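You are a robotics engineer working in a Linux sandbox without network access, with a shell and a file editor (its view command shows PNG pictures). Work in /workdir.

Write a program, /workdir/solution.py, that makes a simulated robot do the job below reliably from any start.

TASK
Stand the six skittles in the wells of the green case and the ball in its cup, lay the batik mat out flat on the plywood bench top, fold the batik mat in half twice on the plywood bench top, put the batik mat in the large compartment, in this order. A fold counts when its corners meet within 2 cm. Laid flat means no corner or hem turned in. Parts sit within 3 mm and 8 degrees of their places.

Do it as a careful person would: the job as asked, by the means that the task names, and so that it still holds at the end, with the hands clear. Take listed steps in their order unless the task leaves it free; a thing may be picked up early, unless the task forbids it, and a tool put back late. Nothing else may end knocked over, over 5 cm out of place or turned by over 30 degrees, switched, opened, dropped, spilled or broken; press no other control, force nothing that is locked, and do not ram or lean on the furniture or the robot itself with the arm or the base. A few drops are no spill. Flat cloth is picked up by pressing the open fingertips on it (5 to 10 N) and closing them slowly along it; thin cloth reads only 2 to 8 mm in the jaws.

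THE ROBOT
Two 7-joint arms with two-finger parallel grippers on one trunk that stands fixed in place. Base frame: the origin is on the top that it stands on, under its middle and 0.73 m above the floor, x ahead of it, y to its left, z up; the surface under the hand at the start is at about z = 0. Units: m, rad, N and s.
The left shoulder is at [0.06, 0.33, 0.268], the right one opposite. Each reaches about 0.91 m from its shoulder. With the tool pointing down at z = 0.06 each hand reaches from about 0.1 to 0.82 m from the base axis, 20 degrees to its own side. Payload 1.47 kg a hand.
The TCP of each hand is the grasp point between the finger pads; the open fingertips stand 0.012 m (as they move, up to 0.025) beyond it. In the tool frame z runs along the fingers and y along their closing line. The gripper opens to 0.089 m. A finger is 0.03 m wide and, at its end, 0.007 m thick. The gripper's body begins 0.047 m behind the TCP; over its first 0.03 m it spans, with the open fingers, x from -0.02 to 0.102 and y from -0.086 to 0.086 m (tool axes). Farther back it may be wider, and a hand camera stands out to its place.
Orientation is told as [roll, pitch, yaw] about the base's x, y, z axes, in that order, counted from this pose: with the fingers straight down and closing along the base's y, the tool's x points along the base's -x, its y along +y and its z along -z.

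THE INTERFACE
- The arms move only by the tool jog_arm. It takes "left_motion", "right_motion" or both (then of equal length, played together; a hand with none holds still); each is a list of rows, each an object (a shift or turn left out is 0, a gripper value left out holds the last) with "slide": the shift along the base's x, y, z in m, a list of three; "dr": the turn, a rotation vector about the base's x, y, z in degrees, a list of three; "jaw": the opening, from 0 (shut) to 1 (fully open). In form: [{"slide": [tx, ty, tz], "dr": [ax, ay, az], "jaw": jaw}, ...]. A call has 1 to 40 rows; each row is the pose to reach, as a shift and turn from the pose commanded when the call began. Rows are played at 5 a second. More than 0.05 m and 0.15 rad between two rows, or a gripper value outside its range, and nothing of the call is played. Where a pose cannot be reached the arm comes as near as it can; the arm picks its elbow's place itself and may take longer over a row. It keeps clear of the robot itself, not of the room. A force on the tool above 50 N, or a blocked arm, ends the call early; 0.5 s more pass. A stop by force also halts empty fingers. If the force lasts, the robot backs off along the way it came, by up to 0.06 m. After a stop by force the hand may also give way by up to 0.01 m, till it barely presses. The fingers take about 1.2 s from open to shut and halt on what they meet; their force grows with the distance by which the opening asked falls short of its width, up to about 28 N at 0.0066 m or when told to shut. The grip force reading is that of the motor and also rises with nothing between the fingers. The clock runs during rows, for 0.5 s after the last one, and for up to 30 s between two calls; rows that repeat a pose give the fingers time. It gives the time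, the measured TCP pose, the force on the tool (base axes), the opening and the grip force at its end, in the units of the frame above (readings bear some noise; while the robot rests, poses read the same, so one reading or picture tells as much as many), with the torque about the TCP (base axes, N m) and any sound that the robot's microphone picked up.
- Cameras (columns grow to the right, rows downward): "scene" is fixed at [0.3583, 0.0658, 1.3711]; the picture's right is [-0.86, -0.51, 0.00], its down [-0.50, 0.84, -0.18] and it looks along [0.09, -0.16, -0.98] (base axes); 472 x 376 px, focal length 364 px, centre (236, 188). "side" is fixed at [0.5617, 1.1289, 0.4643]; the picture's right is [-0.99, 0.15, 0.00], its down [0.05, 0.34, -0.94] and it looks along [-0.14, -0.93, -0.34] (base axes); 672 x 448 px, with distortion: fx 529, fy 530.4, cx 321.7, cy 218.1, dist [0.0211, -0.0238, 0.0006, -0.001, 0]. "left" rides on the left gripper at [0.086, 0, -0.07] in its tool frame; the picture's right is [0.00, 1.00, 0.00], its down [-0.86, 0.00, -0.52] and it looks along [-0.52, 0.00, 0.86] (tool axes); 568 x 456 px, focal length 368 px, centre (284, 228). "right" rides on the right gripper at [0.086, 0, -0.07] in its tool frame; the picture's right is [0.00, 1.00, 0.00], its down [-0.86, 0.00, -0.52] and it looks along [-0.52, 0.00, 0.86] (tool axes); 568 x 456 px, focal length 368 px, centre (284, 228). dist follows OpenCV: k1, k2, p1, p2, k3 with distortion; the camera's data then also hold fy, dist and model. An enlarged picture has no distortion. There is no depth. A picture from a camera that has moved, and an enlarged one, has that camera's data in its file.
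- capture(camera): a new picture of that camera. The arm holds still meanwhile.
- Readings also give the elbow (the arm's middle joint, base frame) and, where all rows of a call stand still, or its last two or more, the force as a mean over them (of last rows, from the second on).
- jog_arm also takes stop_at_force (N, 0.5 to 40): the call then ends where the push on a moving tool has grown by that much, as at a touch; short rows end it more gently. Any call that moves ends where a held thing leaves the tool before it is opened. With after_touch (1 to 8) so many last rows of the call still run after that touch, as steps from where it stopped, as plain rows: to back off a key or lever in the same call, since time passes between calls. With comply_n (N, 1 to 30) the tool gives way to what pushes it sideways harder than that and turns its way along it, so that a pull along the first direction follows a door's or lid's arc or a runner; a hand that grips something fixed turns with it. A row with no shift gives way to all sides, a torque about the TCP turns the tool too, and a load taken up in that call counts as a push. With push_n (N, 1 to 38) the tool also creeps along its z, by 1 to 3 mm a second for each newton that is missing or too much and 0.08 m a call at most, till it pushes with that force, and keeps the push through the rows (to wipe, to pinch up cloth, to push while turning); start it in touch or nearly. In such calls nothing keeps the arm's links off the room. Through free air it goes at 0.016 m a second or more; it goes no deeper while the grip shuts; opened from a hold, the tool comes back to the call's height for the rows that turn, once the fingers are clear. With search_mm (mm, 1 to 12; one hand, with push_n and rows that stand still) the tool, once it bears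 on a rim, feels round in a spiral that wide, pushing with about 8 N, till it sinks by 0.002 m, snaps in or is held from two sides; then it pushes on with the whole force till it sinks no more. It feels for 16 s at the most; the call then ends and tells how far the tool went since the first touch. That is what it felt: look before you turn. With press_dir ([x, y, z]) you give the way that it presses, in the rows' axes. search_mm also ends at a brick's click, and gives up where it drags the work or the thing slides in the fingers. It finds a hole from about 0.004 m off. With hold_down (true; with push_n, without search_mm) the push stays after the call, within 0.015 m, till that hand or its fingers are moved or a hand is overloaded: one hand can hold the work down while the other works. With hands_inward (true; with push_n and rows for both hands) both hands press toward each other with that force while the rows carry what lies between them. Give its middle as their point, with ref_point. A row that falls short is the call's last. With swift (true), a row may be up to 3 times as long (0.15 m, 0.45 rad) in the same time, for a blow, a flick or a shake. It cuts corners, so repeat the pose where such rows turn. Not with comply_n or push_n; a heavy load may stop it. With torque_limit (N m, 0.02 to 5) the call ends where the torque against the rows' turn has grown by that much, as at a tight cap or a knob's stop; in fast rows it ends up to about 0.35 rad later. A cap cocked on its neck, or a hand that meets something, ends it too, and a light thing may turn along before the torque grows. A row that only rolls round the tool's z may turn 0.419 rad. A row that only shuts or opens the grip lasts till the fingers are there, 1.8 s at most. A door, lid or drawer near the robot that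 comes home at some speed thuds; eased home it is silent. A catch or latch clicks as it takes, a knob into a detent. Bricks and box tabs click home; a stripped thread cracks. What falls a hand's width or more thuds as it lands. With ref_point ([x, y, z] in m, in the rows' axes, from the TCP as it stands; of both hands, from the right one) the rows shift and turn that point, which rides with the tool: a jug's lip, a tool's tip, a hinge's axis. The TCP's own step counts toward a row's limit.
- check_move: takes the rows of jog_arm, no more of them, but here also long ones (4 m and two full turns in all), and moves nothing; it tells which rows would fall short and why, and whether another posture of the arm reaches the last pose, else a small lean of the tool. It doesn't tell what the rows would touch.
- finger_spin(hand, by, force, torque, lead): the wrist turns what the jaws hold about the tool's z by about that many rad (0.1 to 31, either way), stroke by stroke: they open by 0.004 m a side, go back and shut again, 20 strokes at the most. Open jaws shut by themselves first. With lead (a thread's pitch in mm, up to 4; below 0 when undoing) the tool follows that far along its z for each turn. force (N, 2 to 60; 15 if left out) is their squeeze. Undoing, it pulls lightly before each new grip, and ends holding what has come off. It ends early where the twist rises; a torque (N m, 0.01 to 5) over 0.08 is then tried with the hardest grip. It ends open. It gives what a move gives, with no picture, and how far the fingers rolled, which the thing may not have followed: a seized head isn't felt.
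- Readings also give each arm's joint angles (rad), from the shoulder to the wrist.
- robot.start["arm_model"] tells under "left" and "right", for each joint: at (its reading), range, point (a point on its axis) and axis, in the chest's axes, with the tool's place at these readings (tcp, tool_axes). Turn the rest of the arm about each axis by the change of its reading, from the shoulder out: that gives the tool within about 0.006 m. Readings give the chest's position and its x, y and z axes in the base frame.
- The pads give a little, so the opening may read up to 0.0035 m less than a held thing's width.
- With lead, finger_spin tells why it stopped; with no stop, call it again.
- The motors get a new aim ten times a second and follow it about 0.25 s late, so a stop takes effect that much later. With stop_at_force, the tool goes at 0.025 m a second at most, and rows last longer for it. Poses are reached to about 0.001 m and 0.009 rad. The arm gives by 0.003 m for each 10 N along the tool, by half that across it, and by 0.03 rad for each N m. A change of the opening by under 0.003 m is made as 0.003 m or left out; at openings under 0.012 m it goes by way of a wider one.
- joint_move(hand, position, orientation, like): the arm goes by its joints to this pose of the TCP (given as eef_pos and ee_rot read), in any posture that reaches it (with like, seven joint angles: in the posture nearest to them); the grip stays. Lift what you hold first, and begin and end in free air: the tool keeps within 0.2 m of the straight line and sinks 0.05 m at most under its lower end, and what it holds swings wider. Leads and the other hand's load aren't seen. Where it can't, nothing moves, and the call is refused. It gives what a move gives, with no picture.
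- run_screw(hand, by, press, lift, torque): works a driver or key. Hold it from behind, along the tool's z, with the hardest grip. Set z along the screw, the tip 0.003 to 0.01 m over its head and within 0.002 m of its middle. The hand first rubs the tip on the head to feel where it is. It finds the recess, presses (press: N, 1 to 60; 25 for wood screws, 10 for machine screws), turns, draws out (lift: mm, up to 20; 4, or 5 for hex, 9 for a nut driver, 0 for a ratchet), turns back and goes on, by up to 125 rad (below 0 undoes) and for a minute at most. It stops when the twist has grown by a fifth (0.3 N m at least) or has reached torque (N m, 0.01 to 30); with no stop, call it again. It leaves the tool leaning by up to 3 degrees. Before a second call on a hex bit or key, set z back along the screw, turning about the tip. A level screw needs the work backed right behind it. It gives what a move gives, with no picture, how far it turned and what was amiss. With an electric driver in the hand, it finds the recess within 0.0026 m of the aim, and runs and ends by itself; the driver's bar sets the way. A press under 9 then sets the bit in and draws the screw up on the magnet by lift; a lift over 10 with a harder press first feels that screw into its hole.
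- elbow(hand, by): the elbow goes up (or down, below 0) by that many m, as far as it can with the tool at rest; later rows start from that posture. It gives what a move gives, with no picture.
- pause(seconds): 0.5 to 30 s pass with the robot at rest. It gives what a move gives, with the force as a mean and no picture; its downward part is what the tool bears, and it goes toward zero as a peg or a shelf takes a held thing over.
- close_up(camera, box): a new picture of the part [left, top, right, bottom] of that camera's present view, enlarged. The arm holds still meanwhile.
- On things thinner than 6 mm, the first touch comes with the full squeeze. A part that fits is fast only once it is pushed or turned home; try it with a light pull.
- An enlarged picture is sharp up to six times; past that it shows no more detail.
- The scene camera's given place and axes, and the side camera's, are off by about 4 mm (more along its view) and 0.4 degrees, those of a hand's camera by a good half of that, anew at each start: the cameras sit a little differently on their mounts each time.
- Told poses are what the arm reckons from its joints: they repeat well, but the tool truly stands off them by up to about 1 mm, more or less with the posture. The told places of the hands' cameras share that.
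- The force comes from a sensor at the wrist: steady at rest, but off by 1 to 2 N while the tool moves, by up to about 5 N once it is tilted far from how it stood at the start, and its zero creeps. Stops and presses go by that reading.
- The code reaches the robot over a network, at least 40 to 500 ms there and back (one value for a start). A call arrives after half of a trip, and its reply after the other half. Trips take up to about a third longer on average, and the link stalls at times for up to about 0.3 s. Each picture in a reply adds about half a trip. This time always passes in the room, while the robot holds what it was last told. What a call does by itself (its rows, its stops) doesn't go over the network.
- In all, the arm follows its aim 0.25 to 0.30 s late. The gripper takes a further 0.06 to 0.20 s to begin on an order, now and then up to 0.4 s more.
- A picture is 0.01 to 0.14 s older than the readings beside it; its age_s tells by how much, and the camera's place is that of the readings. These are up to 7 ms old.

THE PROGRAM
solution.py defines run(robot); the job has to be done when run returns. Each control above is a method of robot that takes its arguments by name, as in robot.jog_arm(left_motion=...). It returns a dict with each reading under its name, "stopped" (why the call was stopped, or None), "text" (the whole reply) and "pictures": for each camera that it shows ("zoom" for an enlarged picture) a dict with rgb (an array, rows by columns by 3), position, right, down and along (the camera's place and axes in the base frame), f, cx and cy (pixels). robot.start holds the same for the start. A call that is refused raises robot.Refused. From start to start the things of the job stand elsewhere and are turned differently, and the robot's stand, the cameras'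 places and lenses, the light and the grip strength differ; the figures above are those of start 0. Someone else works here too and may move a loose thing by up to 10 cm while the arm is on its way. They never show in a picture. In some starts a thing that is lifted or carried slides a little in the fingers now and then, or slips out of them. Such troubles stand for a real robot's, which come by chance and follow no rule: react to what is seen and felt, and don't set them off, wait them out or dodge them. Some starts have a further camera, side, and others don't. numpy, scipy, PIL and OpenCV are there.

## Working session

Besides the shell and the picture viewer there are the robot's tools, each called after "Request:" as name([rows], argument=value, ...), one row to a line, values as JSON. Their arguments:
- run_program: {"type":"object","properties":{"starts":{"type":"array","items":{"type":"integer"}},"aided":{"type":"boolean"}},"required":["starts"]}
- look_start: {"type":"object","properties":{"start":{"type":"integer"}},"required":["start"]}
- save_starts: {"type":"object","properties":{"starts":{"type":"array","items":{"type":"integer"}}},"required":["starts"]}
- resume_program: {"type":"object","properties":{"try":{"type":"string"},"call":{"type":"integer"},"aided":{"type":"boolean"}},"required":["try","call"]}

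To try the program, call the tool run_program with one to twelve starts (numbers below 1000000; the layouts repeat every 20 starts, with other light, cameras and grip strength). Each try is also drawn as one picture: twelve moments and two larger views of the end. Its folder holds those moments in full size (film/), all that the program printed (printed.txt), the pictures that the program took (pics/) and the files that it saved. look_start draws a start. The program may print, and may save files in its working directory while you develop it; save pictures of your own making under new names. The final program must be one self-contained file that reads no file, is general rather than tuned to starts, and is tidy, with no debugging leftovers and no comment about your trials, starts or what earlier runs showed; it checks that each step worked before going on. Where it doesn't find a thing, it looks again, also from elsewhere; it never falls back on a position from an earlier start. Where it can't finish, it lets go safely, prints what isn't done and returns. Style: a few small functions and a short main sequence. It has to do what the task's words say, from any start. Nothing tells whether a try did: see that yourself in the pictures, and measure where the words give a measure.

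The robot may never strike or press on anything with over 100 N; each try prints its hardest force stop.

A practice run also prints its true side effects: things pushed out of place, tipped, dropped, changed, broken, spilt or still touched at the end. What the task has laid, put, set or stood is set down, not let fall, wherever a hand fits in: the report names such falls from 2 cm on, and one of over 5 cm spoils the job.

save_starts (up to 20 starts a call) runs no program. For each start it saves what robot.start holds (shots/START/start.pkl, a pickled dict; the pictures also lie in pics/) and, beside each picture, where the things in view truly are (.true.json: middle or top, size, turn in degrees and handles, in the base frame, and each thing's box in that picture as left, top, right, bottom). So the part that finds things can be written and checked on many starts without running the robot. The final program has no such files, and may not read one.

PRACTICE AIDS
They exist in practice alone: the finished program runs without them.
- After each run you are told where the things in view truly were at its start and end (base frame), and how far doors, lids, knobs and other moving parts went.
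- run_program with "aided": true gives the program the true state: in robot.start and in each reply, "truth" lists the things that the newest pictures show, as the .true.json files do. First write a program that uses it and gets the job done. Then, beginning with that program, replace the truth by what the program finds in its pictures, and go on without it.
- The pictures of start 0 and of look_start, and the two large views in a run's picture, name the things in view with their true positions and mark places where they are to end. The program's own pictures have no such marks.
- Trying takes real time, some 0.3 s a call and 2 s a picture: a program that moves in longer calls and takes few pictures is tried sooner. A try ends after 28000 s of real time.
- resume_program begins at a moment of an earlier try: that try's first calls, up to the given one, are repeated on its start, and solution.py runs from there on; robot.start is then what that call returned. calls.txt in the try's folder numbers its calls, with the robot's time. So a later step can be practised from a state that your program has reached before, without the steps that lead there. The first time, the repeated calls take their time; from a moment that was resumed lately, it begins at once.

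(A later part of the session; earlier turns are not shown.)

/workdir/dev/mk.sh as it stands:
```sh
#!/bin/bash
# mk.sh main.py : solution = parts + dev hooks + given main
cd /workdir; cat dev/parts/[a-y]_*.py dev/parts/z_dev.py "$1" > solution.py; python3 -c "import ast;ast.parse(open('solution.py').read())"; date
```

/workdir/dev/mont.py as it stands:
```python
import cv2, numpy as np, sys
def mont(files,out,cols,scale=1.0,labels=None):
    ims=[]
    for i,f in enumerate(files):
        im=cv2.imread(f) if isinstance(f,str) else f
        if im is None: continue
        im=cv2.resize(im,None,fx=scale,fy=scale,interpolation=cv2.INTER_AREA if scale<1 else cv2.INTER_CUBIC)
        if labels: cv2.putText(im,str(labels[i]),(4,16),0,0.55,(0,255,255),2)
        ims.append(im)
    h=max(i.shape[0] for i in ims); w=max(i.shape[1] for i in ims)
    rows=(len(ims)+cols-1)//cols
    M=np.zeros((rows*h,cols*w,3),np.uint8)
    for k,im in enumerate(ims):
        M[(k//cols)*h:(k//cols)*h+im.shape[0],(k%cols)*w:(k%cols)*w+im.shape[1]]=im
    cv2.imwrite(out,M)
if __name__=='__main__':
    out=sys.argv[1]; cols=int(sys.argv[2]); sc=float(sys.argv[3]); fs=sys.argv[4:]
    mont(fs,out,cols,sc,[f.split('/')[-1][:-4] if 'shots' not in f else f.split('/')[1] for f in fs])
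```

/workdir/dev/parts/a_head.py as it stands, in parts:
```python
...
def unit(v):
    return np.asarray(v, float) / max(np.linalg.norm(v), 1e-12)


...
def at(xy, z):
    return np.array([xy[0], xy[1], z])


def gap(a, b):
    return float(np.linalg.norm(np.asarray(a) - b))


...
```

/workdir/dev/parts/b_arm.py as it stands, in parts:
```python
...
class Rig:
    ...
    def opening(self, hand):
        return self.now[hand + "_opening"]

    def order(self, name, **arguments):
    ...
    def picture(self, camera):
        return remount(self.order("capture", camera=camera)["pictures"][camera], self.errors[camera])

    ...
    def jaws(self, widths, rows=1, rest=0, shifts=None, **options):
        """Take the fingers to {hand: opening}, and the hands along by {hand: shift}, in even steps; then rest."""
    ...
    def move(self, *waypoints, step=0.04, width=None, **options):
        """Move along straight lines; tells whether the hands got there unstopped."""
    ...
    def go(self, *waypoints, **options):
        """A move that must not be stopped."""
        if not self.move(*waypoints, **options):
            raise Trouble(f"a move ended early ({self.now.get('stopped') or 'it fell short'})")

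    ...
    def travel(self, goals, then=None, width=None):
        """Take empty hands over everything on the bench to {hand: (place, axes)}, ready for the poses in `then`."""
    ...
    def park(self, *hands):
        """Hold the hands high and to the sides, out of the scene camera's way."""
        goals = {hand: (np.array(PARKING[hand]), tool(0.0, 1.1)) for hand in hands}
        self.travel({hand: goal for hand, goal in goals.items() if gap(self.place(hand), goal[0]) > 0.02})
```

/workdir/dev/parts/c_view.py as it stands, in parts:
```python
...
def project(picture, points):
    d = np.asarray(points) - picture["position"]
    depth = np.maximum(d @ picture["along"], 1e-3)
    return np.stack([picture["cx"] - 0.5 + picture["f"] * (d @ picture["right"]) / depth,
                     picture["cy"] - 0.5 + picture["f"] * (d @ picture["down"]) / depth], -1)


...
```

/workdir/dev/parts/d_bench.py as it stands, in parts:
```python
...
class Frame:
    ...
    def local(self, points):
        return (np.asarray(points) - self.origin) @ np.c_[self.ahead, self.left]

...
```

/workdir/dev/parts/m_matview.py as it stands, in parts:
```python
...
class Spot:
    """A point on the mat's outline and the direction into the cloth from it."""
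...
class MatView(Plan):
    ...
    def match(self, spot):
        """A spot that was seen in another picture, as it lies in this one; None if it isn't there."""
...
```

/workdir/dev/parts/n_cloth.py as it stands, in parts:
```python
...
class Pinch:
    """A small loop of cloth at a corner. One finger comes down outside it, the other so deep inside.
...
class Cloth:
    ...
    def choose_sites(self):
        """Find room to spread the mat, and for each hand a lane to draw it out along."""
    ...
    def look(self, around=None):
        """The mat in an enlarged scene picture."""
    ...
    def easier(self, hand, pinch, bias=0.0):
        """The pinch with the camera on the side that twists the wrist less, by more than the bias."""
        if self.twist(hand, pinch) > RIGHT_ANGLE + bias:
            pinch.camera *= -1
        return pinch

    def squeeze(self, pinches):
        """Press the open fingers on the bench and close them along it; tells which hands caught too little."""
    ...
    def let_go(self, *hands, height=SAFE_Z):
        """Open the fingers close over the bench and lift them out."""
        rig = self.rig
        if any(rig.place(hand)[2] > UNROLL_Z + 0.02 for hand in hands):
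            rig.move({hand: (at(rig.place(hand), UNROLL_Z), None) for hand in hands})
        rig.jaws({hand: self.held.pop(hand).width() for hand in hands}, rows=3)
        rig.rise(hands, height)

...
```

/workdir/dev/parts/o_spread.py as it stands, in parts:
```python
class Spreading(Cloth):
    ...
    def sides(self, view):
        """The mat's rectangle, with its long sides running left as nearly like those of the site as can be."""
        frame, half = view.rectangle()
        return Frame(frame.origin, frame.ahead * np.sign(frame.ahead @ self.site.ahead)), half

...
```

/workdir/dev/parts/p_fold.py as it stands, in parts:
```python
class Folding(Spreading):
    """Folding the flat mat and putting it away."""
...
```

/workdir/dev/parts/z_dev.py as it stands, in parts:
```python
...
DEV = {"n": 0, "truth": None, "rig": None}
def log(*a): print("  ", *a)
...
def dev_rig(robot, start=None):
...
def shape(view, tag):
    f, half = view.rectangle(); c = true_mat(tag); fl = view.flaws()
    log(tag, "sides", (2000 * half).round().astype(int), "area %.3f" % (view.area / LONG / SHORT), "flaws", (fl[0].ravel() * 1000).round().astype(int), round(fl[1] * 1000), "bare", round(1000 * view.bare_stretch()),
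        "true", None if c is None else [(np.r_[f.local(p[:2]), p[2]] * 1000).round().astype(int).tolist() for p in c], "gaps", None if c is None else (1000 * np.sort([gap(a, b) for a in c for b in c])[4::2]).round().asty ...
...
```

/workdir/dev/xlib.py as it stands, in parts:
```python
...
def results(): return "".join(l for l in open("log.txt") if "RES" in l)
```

View /workdir/dev/m1.png

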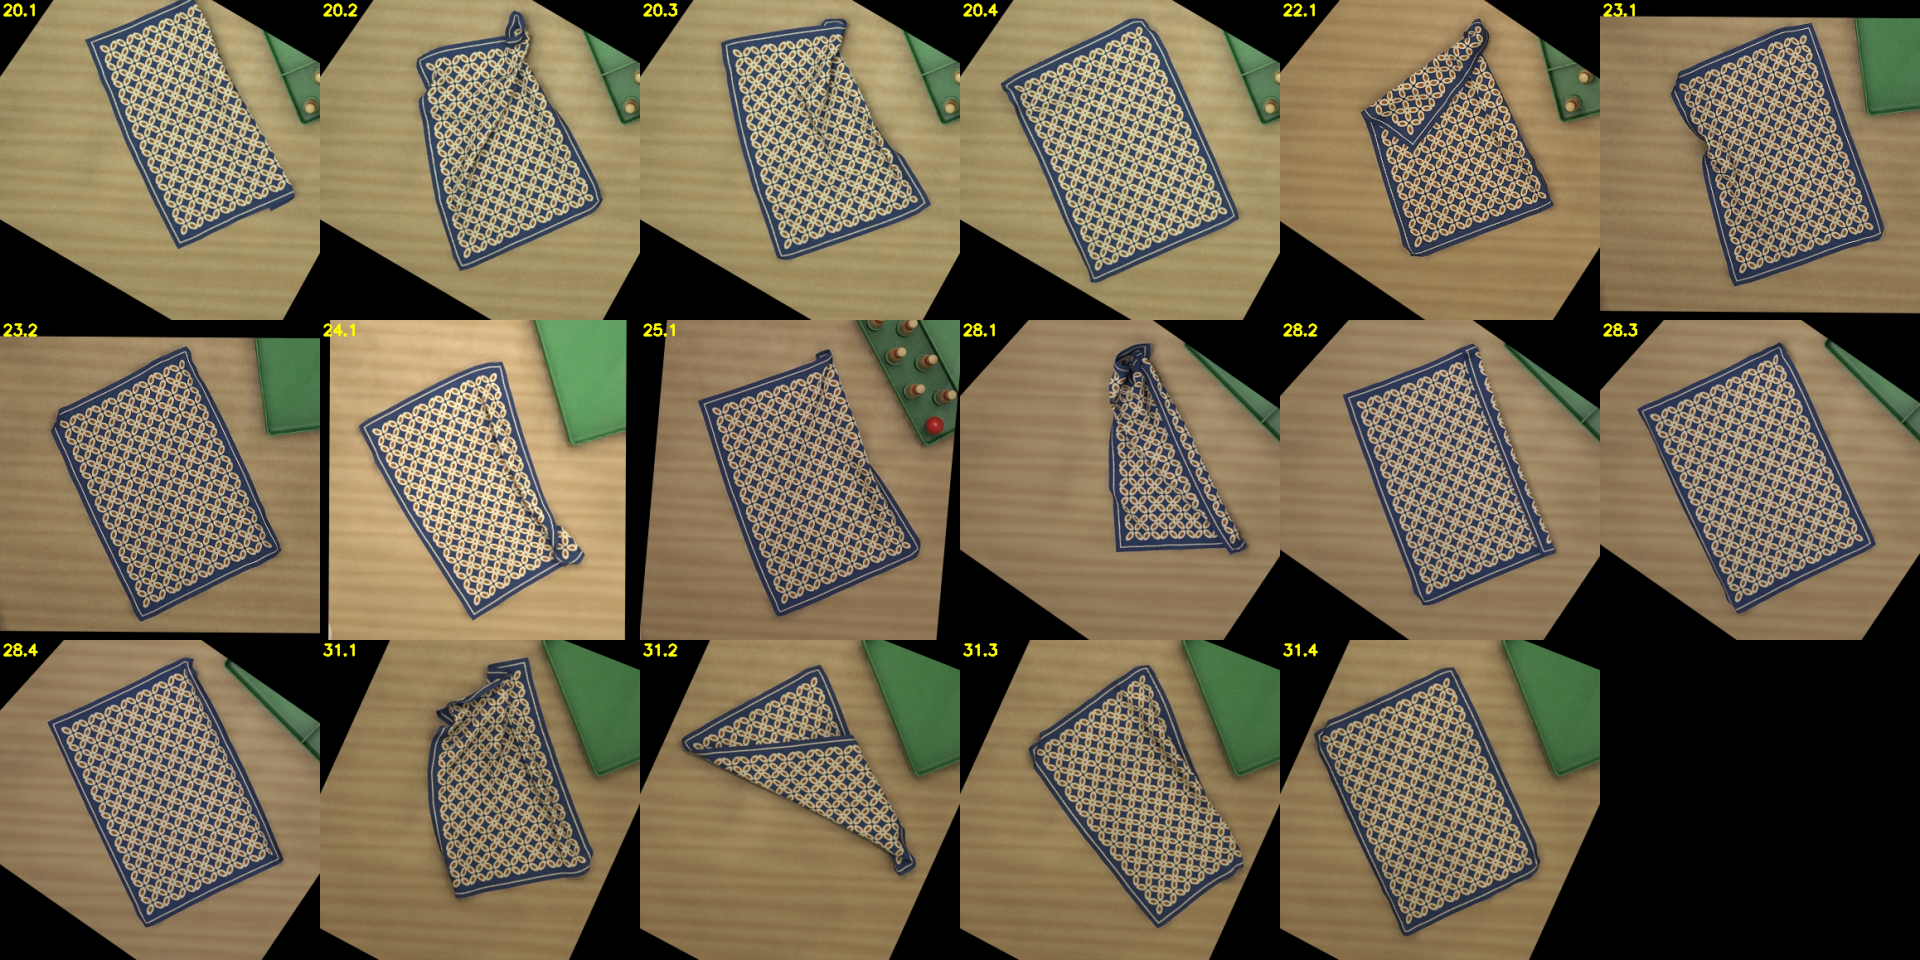

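```bash
cd /workdir; grep -E "^   call" runs/027_start23/log.txt | awk '{print $2}' | tr '\n' ' '; cat > dev/x.py <<'E'
def work(robot):
    rig = dev_rig(robot); self = mat = Folding(rig); mat.choose_sites(); view = mat.look(); shape(view, "before")
    frame, (short, long) = self.sides(view)
    def corner(i, j):
        hand = "left" if j > 0 else "right"; inward = unit(-i * frame.ahead - j * frame.left); tip = frame(i * short, j * long)
        axes = mat.easier(hand, Pinch(Spot(tip, inward), 1)).axes(inward)
        P = lambda d, z: {hand: (at(tip + d * inward, z), axes)}
        def now():
            c = np.array([t for t in DEV["truth"] if "mat" in t["name"]][0]["own_corners"]); return min(c, key=lambda p: gap(p[:2], tip))
        def shot(tag):
            rig.move(P(0.02, 0.11), width=0.05); pic = rig.picture(hand); u, v = project(pic, at(tip + 0.02 * inward, 0)).astype(int)
            rig.order("close_up", camera=hand, box=[int(u - 110), int(v - 88), int(u + 110), int(v + 88)])
            p = now(); print("RES", (i, j), tag, (np.r_[frame.local(p[:2]), p[2]] * 1000).round().astype(int).tolist())
        def press(d, t=3, f=10):
            rig.go(P(d, 0.06), P(d, 0.032), step=0.02, width=0.0); rig.jaws({hand: 0}, rest=int(5 * t), push_n=f); rig.go(P(d, 0.05))
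        def comb():
            rig.go(P(0.06, 0.06), P(0.06, 0.03), step=0.02, width=0.0); rig.go(P(0.015, 0.03), step=0.006); rig.jaws({hand: 0}, rest=15, push_n=10); rig.go(P(0.015, 0.05))
        def pinch(hold, depth=0.034):
            p = Pinch(Spot(now()[:2], inward), mat.easier(hand, Pinch(Spot(tip, inward), 1)).camera, depth); mat.held[hand] = p; mat.squeeze({hand: p}); o = rig.opening(hand)
            if hold: rig.order("pause", seconds=min(hold, 30))
            if hold > 30: rig.order("pause", seconds=hold - 30)
            mat.let_go(hand, height=0.1); return o
        rig.travel(P(0.02, 0.11), {hand: [P(0.02, 0.02)[hand]]}, 0.05); shot("start")
        return shot, press, comb, pinch
    shot, press, comb, pinch = corner(-1, 1)
    comb(); shot("combed"); press(0.02, 7); shot("pressed 7s"); o = pinch(0); shot(f"pinched {o}"); press(0.02); shot("pressed")
    shot, press, comb, pinch = corner(1, 1)
    for t in (0, 10, 50): o = pinch(t); shot(f"held {t} {o}")
    press(0.02, 1); shot("pressed 1s"); press(0.02, 7); shot("pressed 7s")
    rig.park("left")
    shot, press, comb, pinch = corner(1, -1)
    o = pinch(0); shot(f"pinched {o}"); press(0.02); shot("pressed")
    return results()
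E
cat dev/xlib.py dev/x.py > dev/main_x12.py; dev/mk.sh dev/main_x12.py
```

```text
135 210 236 262 288 321 347 373 399 425 458 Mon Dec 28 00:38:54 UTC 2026
```

Request:
resume_program(try="027_start23", call=262, aided=true)

```text
start 23: the program ran to its end; ended at 791 s after 109 calls; force stops 0; side effects: none; picture: runs/032_start23/film.png
truly, at the start (base frame, m): green game case middle [0.736, 0.163, 0.012], turned 97.0 degrees; red ball middle [0.673, 0.261, 0.02], turned 97.0 degrees; wooden skittle middle [0.743, 0.073, 0.041], turned 97.0 degrees; wooden skittle middle [0.729, 0.14, 0.041], turned 97.0 degrees; wooden skittle middle [0.725, 0.208, 0.041], turned 97.0 degrees; wooden skittle middle [0.653, 0.066, 0.041], turned 97.0 degrees; wooden skittle middle [0.649, 0.134, 0.041], turned 97.0 degrees; wooden skittle middle [0.635, 0.201, 0.041], turned 97.0 degrees; batik mat middle [0.325, 0.119, 0.024], its own corners [[0.391, 0.056, 0.001], [0.235, 0.086, 0.001], [0.296, 0.063, 0.032], [0.433, 0.177, 0.001]], 22% lying open; plywood bench top top [0.546, -0.058, 0.0], turned -180.0 degrees; large compartment top [0.688, 0.157, 0.004], turned 97.0 degrees
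truly, at the end (base frame, m): green game case middle [0.736, 0.163, 0.012], turned 97.0 degrees; red ball middle [0.839, 0.284, 0.024], turned 77.0 degrees; wooden skittle middle [0.871, 0.075, 0.041], turned 97.0 degrees; wooden skittle middle [0.824, 0.105, 0.041], turned 97.0 degrees; wooden skittle middle [0.815, 0.174, 0.041], turned 97.0 degrees; wooden skittle middle [0.807, 0.244, 0.041], turned 98.0 degrees; wooden skittle middle [0.852, 0.214, 0.041], turned 97.0 degrees; wooden skittle middle [0.863, 0.144, 0.041], turned 97.0 degrees; batik mat middle [0.437, -0.009, 0.001], its own corners [[0.392, -0.258, 0.005], [0.233, 0.109, 0.023], [0.482, 0.238, 0.001], [0.643, -0.128, 0.014]], 99% lying open; plywood bench top top [0.546, -0.058, 0.0], turned -180.0 degrees; large compartment top [0.688, 0.157, 0.004], turned 97.0 degrees; teal t-shirt middle [0.895, -0.201, 0.032], its own corners (two of the hem, then the upper outer ends) [[0.891, -0.122, 0.001], [0.899, -0.194, 0.001], [0.797, -0.25, 0.001], [0.972, -0.146, 0.001]], the middle of its top edge [0.873, -0.285, 0.005], 20% lying open; toy stove body middle [0.526, 0.002, -0.266], turned 180.0 degrees
RES (-1, 1) start [-124, 182, 20]
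RES (-1, 1) combed [-142, 200, 18]
RES (-1, 1) pressed 7s [-141, 201, 17]
RES (-1, 1) pinched 0.002 [-149, 202, 23]
RES (-1, 1) pressed [-149, 201, 22]
RES (1, 1) start [132, 220, 1]
RES (1, 1) held 0 0.002 [147, 237, 1]
RES (1, 1) held 10 0.002 [164, 255, 1]
RES (1, 1) held 50 0.002 [179, 270, 1]
RES (1, 1) pressed 1s [179, 270, 1]
RES (1, 1) pressed 7s [180, 270, 1]
RES (1, -1) start [168, -128, 17]
RES (1, -1) pinched 0.0025 [179, -139, 14]
RES (1, -1) pressed [179, -139, 14]
```

```bash
cd /workdir; R=$(ls -d runs/* | tail -1); python3 dev/mont.py dev/m1.png 5 0.6 $(ls $R/pics/*zoom.png | tail -14)
```

```text
(no output)
```

View /workdir/dev/m1.png

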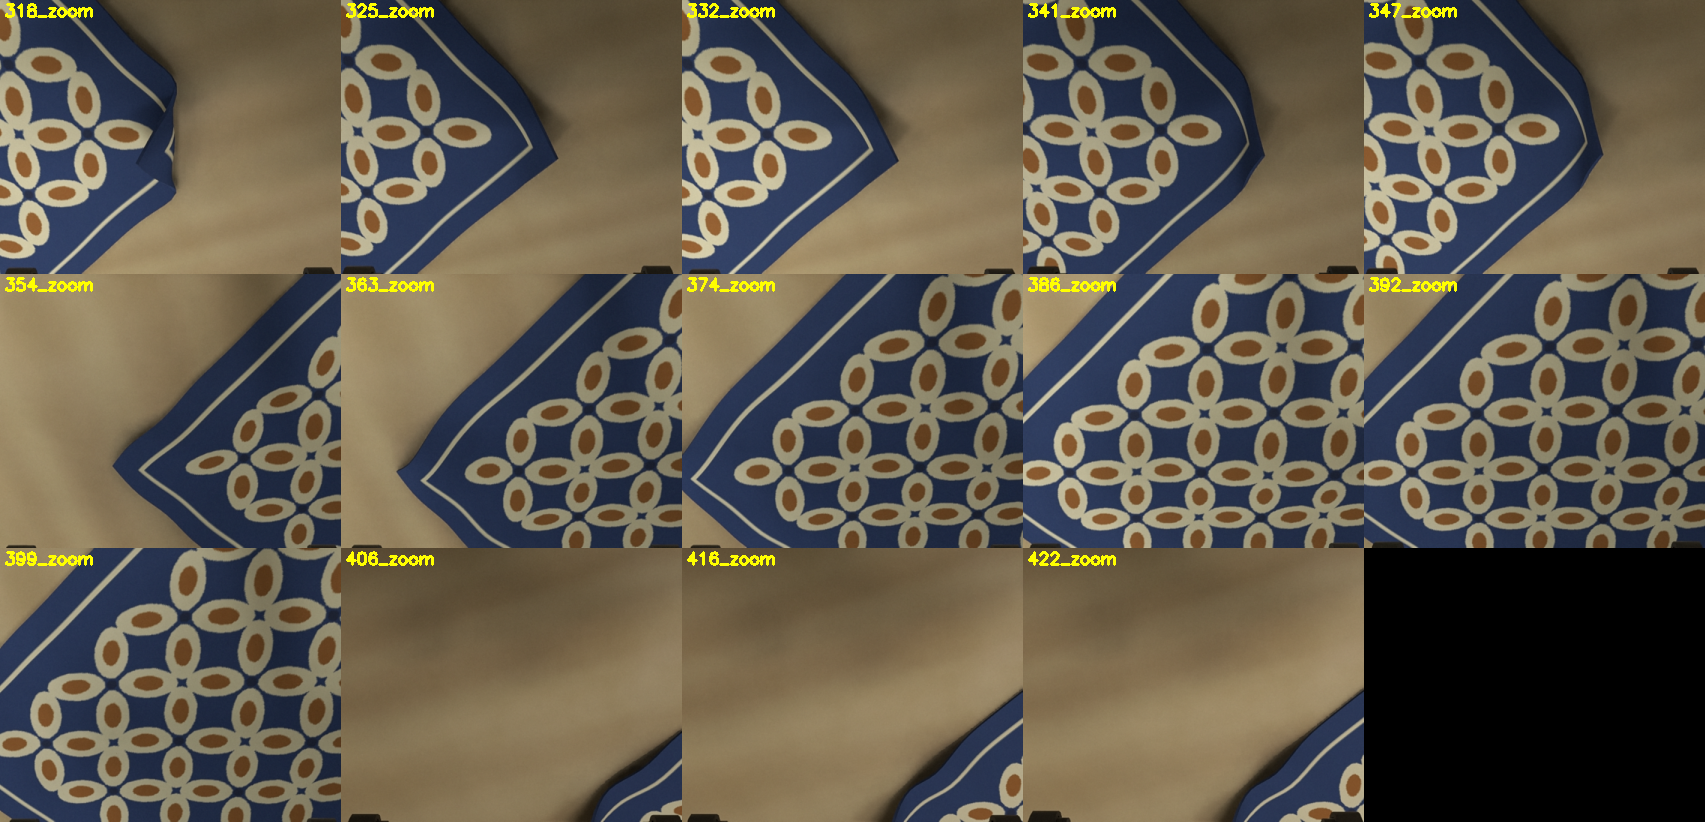

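```bash
cd /workdir; cat dev/dry.py dev/dry1.py; echo; grep -h -B3 -A1 "Trouble the left arm" runs/027_start20/log.txt runs/027_start22/log.txt | cut -c1-200; grep -h -B2 "it fell short" runs/027_start20/log.txt | cut -c1-330; grep -h -B2 "held thing left" runs/027_start2*/log.txt runs/027_start3*/log.txt | cut -c1-260 | head -20; grep -h -B2 "slipped" runs/027_start20/log.txt | cut -c1-230
```

```text
"""kinematic dry run: python3 dry.py"""
from devlib import *
class Refused(Exception): pass
class FakeRobot:
    Refused=Refused
    def __init__(s,n):
        s.start=start(n); s.arms={h:Arm(s.start,h) for h in HANDS}; s.q={h:np.array(s.start[h+'_joint angles']) for h in HANDS}; s.o={h:0.0888 for h in HANDS}; s.t=0; s.calls=0; s.worst=9; s.limit=None; s.swings=0
    def reply(s,stopped=None):
        r={'stopped':stopped,'text':''}; s.calls+=1
        for h in HANDS:
            p,R,_,_=s.arms[h].forward(s.q[h]); r[h+'_eef_pos']=p; r[h+'_ee_rot']=Rotation.from_matrix(R@FINGERS_DOWN).as_euler('xyz'); r[h+'_joint angles']=s.q[h]; r[h+'_opening']=s.o[h]; r[h+'_ft_force']=[0,0,0]
        return r
    def jog_arm(s,left_motion=None,right_motion=None,**k):
        ms={h:m for h,m in zip(HANDS,(left_motion,right_motion)) if m}; p0={h:s.arms[h].forward(s.q[h])[:2] for h in ms}; n=len(next(iter(ms.values()))); assert n<=40
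        s.t+=0.7
        for i in range(n):
            for h,m in ms.items():
                row=m[i]; pose=(p0[h][0]+row.get('slide',np.zeros(3)),turn(np.radians(row.get('dr',np.zeros(3))))@p0[h][1])
                q=s.arms[h].solve(s.q[h],pose); assert q is not None,'unreachable row'; s.q[h]=q; s.worst=min(s.worst,s.arms[h].clearance(q))
                if 'jaw' in row: s.o[h]=max(0.0025,row['jaw']*0.0888)
            s.t+=0.2
            if 'stop_at_force' in k and len(ms)==2 and gap(*[s.arms[h].forward(s.q[h])[0] for h in HANDS])>s.limit: return s.reply('force')
        return s.reply()
    def joint_move(s,hand,position,orientation,like):
        s.t+=1+abs(np.array(like)-s.q[hand]).max(); s.q[hand]=np.array(like); s.swings+=1; return s.reply()
    def elbow(s,hand,by): s.q[hand]=s.arms[hand].tucked(s.q[hand]); s.t+=1.5; s.tucks=getattr(s,'tucks',0)+1; return s.reply()
    def capture(s,camera): return {'pictures':{camera:s.start['pictures']['scene']}}
    def close_up(s,camera,box): return {'pictures':{'zoom':s.start['pictures']['scene']}}
from dry import *
import devlib, traceback, time
class V:
    def __init__(s,f,half):
        s.f=f; s.half=np.array(half); c=s.half*[(1,1),(-1,1),(-1,-1),(1,-1)]; s.outline=np.array([f(*p) for a,b in zip(c,np.roll(c,1,0)) for p in np.linspace(a,b,50)])
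    def rectangle(s): return s.f, s.half
    def hemmed(s,p,i): return np.full(len(p),rng.uniform())
devlib.show=devlib.true_mat=devlib.shape=lambda *a:None; S=[]; devlib.log=lambda *a:S.append(a) if a[0]=='site' else None
Cloth.look_from=lambda s,h,spot,f:spot
rng=np.random.default_rng(int(sys.argv[1])); holds=Cloth.holds; Cloth.holds=lambda s,h,t=0:holds(s,h)
def truth(n,name): return [t for t in json.load(open(f'/workdir/shots/{n}/pics/000_scene.true.json'))['things'] if name in t['name']][0]
for n in range(int(sys.argv[1])%2,20,2):
    t0=time.time(); r=FakeRobot(n); rig=Rig(r); stage='park'; S.clear()
    try:
        rig.park('right','left'); m=Folding(rig); m.choose_sites(); f=m.site
        c=spot_mat(rig.scene); a=rng.uniform(0,6.28); sp=Spot(c+0.09*heading(a),-heading(a))
        h=[h for h in HANDS if m.reaches(h,sp)] or ['left']; h=h[0]; stage='take1'
        if not m.reaches(h,sp): sp=Spot(c,heading(a))
        m.take({h:m.easier(h,Pinch(sp,1))})
        for k in range(2):
            stage=f'trail{k}'+h; m.trail(h); L=m.lanes[h]; h=OTHER[h]; stage=f'tail{k}'+h
            m.take({h:Pinch(Spot(L(rng.uniform(-.05,.05),SIDE[h]*0.18),heading(bearing(-SIDE[h]*L.left)+rng.uniform(-.8,.8))),SIDE[h])})
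            if k==0: m.let_go(OTHER[h]); rig.park(OTHER[h])
        stage='stretch'; r.limit=0.46; s=m.stretch(); stage='lay diag'; m.put_down(0.45)
        h=HANDS[n//2%2]; stage='peak'+h; m.let_go(h); m.take({h:Pinch(Spot(f(0.1,SIDE[h]*0.09),-f.ahead),SIDE[h],facing=(-1,-SIDE[h]))})
        stage='stretch2'; r.limit=0.38; m.stretch(); stage='lay'; m.lay(0.38,0.275,1,0.125); m.let_go(*HANDS); rig.park(*HANDS)
        for k in range(3):
            stage='edge'; r.limit=0.32; way=m.take_edge(V(f,(0.145,0.205))); stage+=f'{way}stretch'; m.stretch(); stage+='lay'; m.lay(0.32,0.275,way,way*0.125); m.let_go(*HANDS); rig.park(*HANDS)
        stage='smooth'; m.smooth(V(f,(0.145,0.205))); rig.park(*HANDS)
        stage='fold1'; m.fold_lengthwise(V(f,(0.145,0.205))); rig.park(*HANDS)
        stage='fold2'; m.fold_across(V(Frame(f(0.02,0),f.ahead),(0.073,0.205))); rig.park(*HANDS)
        t=truth(n,'case'); case=Frame(t['centre'][:2],heading(np.radians(t['yaw'])))
        stage='pack'; m.put_away(V(Frame(f(0.02,0.1),f.ahead),(0.074,0.105)),case); rig.park(*HANDS); stage='ok'
    except Exception as e: stage+=' '+repr(e)[:80]+traceback.format_exc().split('\n')[-4][:80]*(not isinstance(e,Trouble))
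    print(n,stage,'worst %.3f'%r.worst,'swings',r.swings,'site',S[0][1],round(S[0][2]),'%.3f'%S[0][4],'lanes %.3f %.3f'%(S[1][4],S[2][4]),'%.0fs'%(time.time()-t0))

   look 0.59919983 (array([  8.499, -23.234]), np.float64(2.324924777589197))
   held [-0.062  0.345  0.   ] tool [-0.07  -0.329 -0.099] 0.89 lean 42
   TRUE red ball [0.896, 0.111, 0.043] tilt 24 [0.019, 0.066] [0.895 0.11  0.027]
   Trouble the left arm can't follow its path
#94 t138.3 jog_a L [0.883 0.114 0.056] r[  6  42 174] F[-0.4, -1.8, 2.1] o45.3 c0.10 s0.0
--
   look 0.53708535 (array([12.645, -0.019]), np.float64(2.270217840459009))
   held [-0.904 -0.078  0.   ] tool [-0.761 -0.015 -0.494] 0.92 lean 36
   TRUE red ball [0.871, 0.078, 0.043] tilt 21 [0.02, 0.066] [0.871 0.076 0.027]
   Trouble the left arm can't follow its path
#111 t202.9 jog_a L [0.861 0.08  0.058] r[  19   32 -164] F[-0.7, 0.2, -0.1] o45.2 c0.11 s-0.0
#482 t848.3 jog_a L [0.496 0.176 0.026] r[  0   0 160] F[-1.8, 1.6, 9.7] o0.0 c0.27 s0.0 R [ 0.654 -0.164  0.026] r[ 0  0 70] F[-3.2, -0.1, 10.8] o0.0 c0.20 s0.7
#483 t849.1 jog_a L [0.49  0.177 0.042] r[  0   0 160] F[-0.3, 0.4, 0.6] o0.0 c0.26 s0.0 R [ 0.648 -0.164  0.041] r[ 0  0 70] F[0.1, 0.0, -0.4] o0.0 c0.21 s0.7
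   Trouble a move ended early (it fell short)
#186 t278.8 jog_a L [0.305 0.135 0.047] r[ 0  0 66] F[0.1, -0.4, 0.5] o1.5 c0.22 s-0.0
#187 t280.0 jog_a L [0.306 0.135 0.16 ] r[ 0  0 66] F[0.1, -0.1, 0.2] o1.5 c0.25 s-0.0
#188 t286.9 jog_a L [0.363 0.187 0.148] r[  0   0 172] F[0.1, 0.0, 0.2] o0.0 c0.21 s-0.1 stopped in row 32 (left hand): the held thing left the tool; the commanded pose is now the measured one
   Trouble a move ended early (stopped in row 32 (left hand): the held thing left the tool; the commanded pose is now the measured one)
--
#296 t608.6 jog_a L [0.466 0.126 0.025] r[  0   0 117] F[-1.5, 1.3, 8.4] o40.0 c0.25 s0.0 R [ 0.603 -0.161  0.025] r[  1   0 111] F[-2.1, 0.6, 9.8] o39.2 c0.20 s0.7
#297 t617.4 jog_a L [0.466 0.125 0.026] r[  0   0 117] F[-1.4, -0.2, 6.2] o7.6 c0.25 s0.0 R [ 0.603 -0.162  0.026] r[  0   0 111] F[-0.3, 0.4, 7.3] o6.7 c0.19 s0.7
#298 t618.7 jog_a L [0.464 0.128 0.046] r[  0   0 117] F[-0.2, -0.4, 0.6] o0.0 c0.25 s0.0 R [ 0.601 -0.162  0.045] r[  0   0 111] F[0.2, 0.9, -0.2] o2.5 c0.19 s0.7 stopped in row 1 (left hand): the held thing left the tool; the commanded pose is now the measur
--
#433 t900.8 jog_a L [0.47  0.122 0.025] r[  0   0 118] F[-1.1, 0.4, 7.9] o39.5 c0.26 s0.0 R [ 0.602 -0.167  0.025] r[  0   0 107] F[-1.9, 0.2, 7.8] o40.0 c0.20 s0.7
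#434 t910.0 jog_a L [0.47  0.121 0.026] r[  0   0 118] F[-1.5, -0.6, 8.4] o6.4 c0.26 s0.0 R [ 0.603 -0.168  0.026] r[  0   0 107] F[-0.3, 0.1, 7.5] o6.4 c0.19 s0.7
#435 t911.5 jog_a L [0.468 0.122 0.046] r[  0   0 118] F[0.3, -0.8, 0.2] o0.0 c0.25 s0.0 R [ 0.601 -0.167  0.045] r[  0   0 107] F[0.1, 0.3, -1.0] o2.5 c0.19 s0.7 stopped in row 1 (left hand): the held thing left the tool; the commanded pose is now the measure
   MAT  [[0.458, 0.0, 0.001], [0.526, -0.231, 0.274], [0.534, -0.419, 0.093], [0.562, -0.17, 0.128]] open 0.18 top 0.284 {}
#235 t370.5 jog_a L [0.184 0.047 0.325] r[   0    0 -155] F[0.0, 0.1, 0.0] o0.0 c0.25 s-0.4 R [ 0.35  -0.308  0.325] r[   0    0 -110] F[-0.3, 0.1, -0.6] o2.1 c0.02 s0.9
   Trouble the mat slipped out of the fingers
```

```bash
cd /workdir; python3 - <<'E'
import re,glob,numpy as np
for f in sorted(glob.glob('runs/027_*/log.txt')):
    out=[]
    for l in open(f):
        m=re.match(r'   take \w+ \[(.*?)\] -> \[(.*?)\]',l)
        if m:
            d=np.linalg.norm(np.array(m[1].split(),float)-np.array(m[2].split(),float))
            if d>0.016: out.append(round(d*1000))
    print(f,out)
E
grep -c . runs/027_start26/log.txt; grep -E "^#.*jog_a R" runs/027_start26/log.txt | awk '/o[0-9]\.[0-9] /' | tail -32 | cut -c1-100 | sed -n '1,16p'
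```

```text
runs/027_start20/log.txt [16, 21]
runs/027_start21/log.txt []
runs/027_start22/log.txt []
runs/027_start23/log.txt []
runs/027_start24/log.txt [18]
runs/027_start25/log.txt []
runs/027_start26/log.txt [17]
runs/027_start27/log.txt [18]
runs/027_start28/log.txt []
runs/027_start29/log.txt []
runs/027_start30/log.txt []
runs/027_start31/log.txt []
744
#153 t229.4 jog_a R [ 0.462 -0.3    0.1  ] r[   0    0 -165] F[-0.5, 0.2, 0.1] o2.7 c0.11 s0.7
#162 t249.6 jog_a R [ 0.462 -0.302  0.06 ] r[   0    0 -165] F[-0.7, -0.2, 0.5] o2.7 c0.11 s0.6
#174 t276.2 jog_a R [ 0.43  -0.099  0.026] r[   0    1 -152] F[-1.2, 0.3, 7.0] o2.0 c0.08 s0.6
#175 t277.0 jog_a R [ 0.428 -0.1    0.047] r[   0    0 -152] F[-0.1, 0.1, 0.3] o2.0 c0.08 s0.6
#254 t419.1 jog_a R [ 0.508 -0.238  0.027] r[   0    1 -150] F[0.0, -1.8, 7.7] o3.1 c0.16 s0.6
#255 t419.9 jog_a R [ 0.505 -0.236  0.045] r[   0    1 -150] F[-0.2, -0.5, -0.1] o3.1 c0.15 s0.6
#261 t429.2 jog_a R [ 0.505 -0.232  0.027] r[   0    0 -150] F[-0.8, -0.7, 6.5] o2.7 c0.16 s0.6
#262 t430.0 jog_a R [ 0.502 -0.233  0.046] r[   0   -1 -150] F[-1.0, -0.2, 0.1] o2.7 c0.15 s0.6
#297 t501.3 jog_a R [ 0.464 -0.071  0.028] r[  0   0 -91] F[-1.0, 0.4, 6.8] o3.9 c0.08 s0.7
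#298 t502.1 jog_a R [ 0.463 -0.072  0.046] r[  0   0 -91] F[-0.5, -0.3, 0.2] o2.7 c0.07 s0.7
#303 t510.8 jog_a R [ 0.463 -0.071  0.16 ] r[  0   0 -91] F[0.0, -0.1, -0.2] o2.7 c0.07 s0.7
#304 t512.9 jog_a R [ 0.408 -0.07   0.335] r[   1   10 -136] F[-0.7, -0.6, -0.1] o2.7 c0.02 s1.0
#306 t518.7 jog_a R [ 0.427 -0.171  0.221] r[   0   -1 -154] F[-0.2, -0.2, -0.1] o2.7 c0.09 s0.3
#308 t521.6 jog_a R [ 0.462 -0.302  0.101] r[   0    0 -165] F[-0.1, -0.8, 0.1] o2.7 c0.09 s0.4
#397 t689.5 jog_a R [ 0.507 -0.236  0.027] r[   0    0 -150] F[-0.2, -2.2, 8.2] o4.3 c0.16 s0.6
#398 t690.5 jog_a R [ 0.505 -0.236  0.046] r[   0    0 -150] F[-0.4, -0.2, -0.2] o3.9 c0.15 s0.6
```

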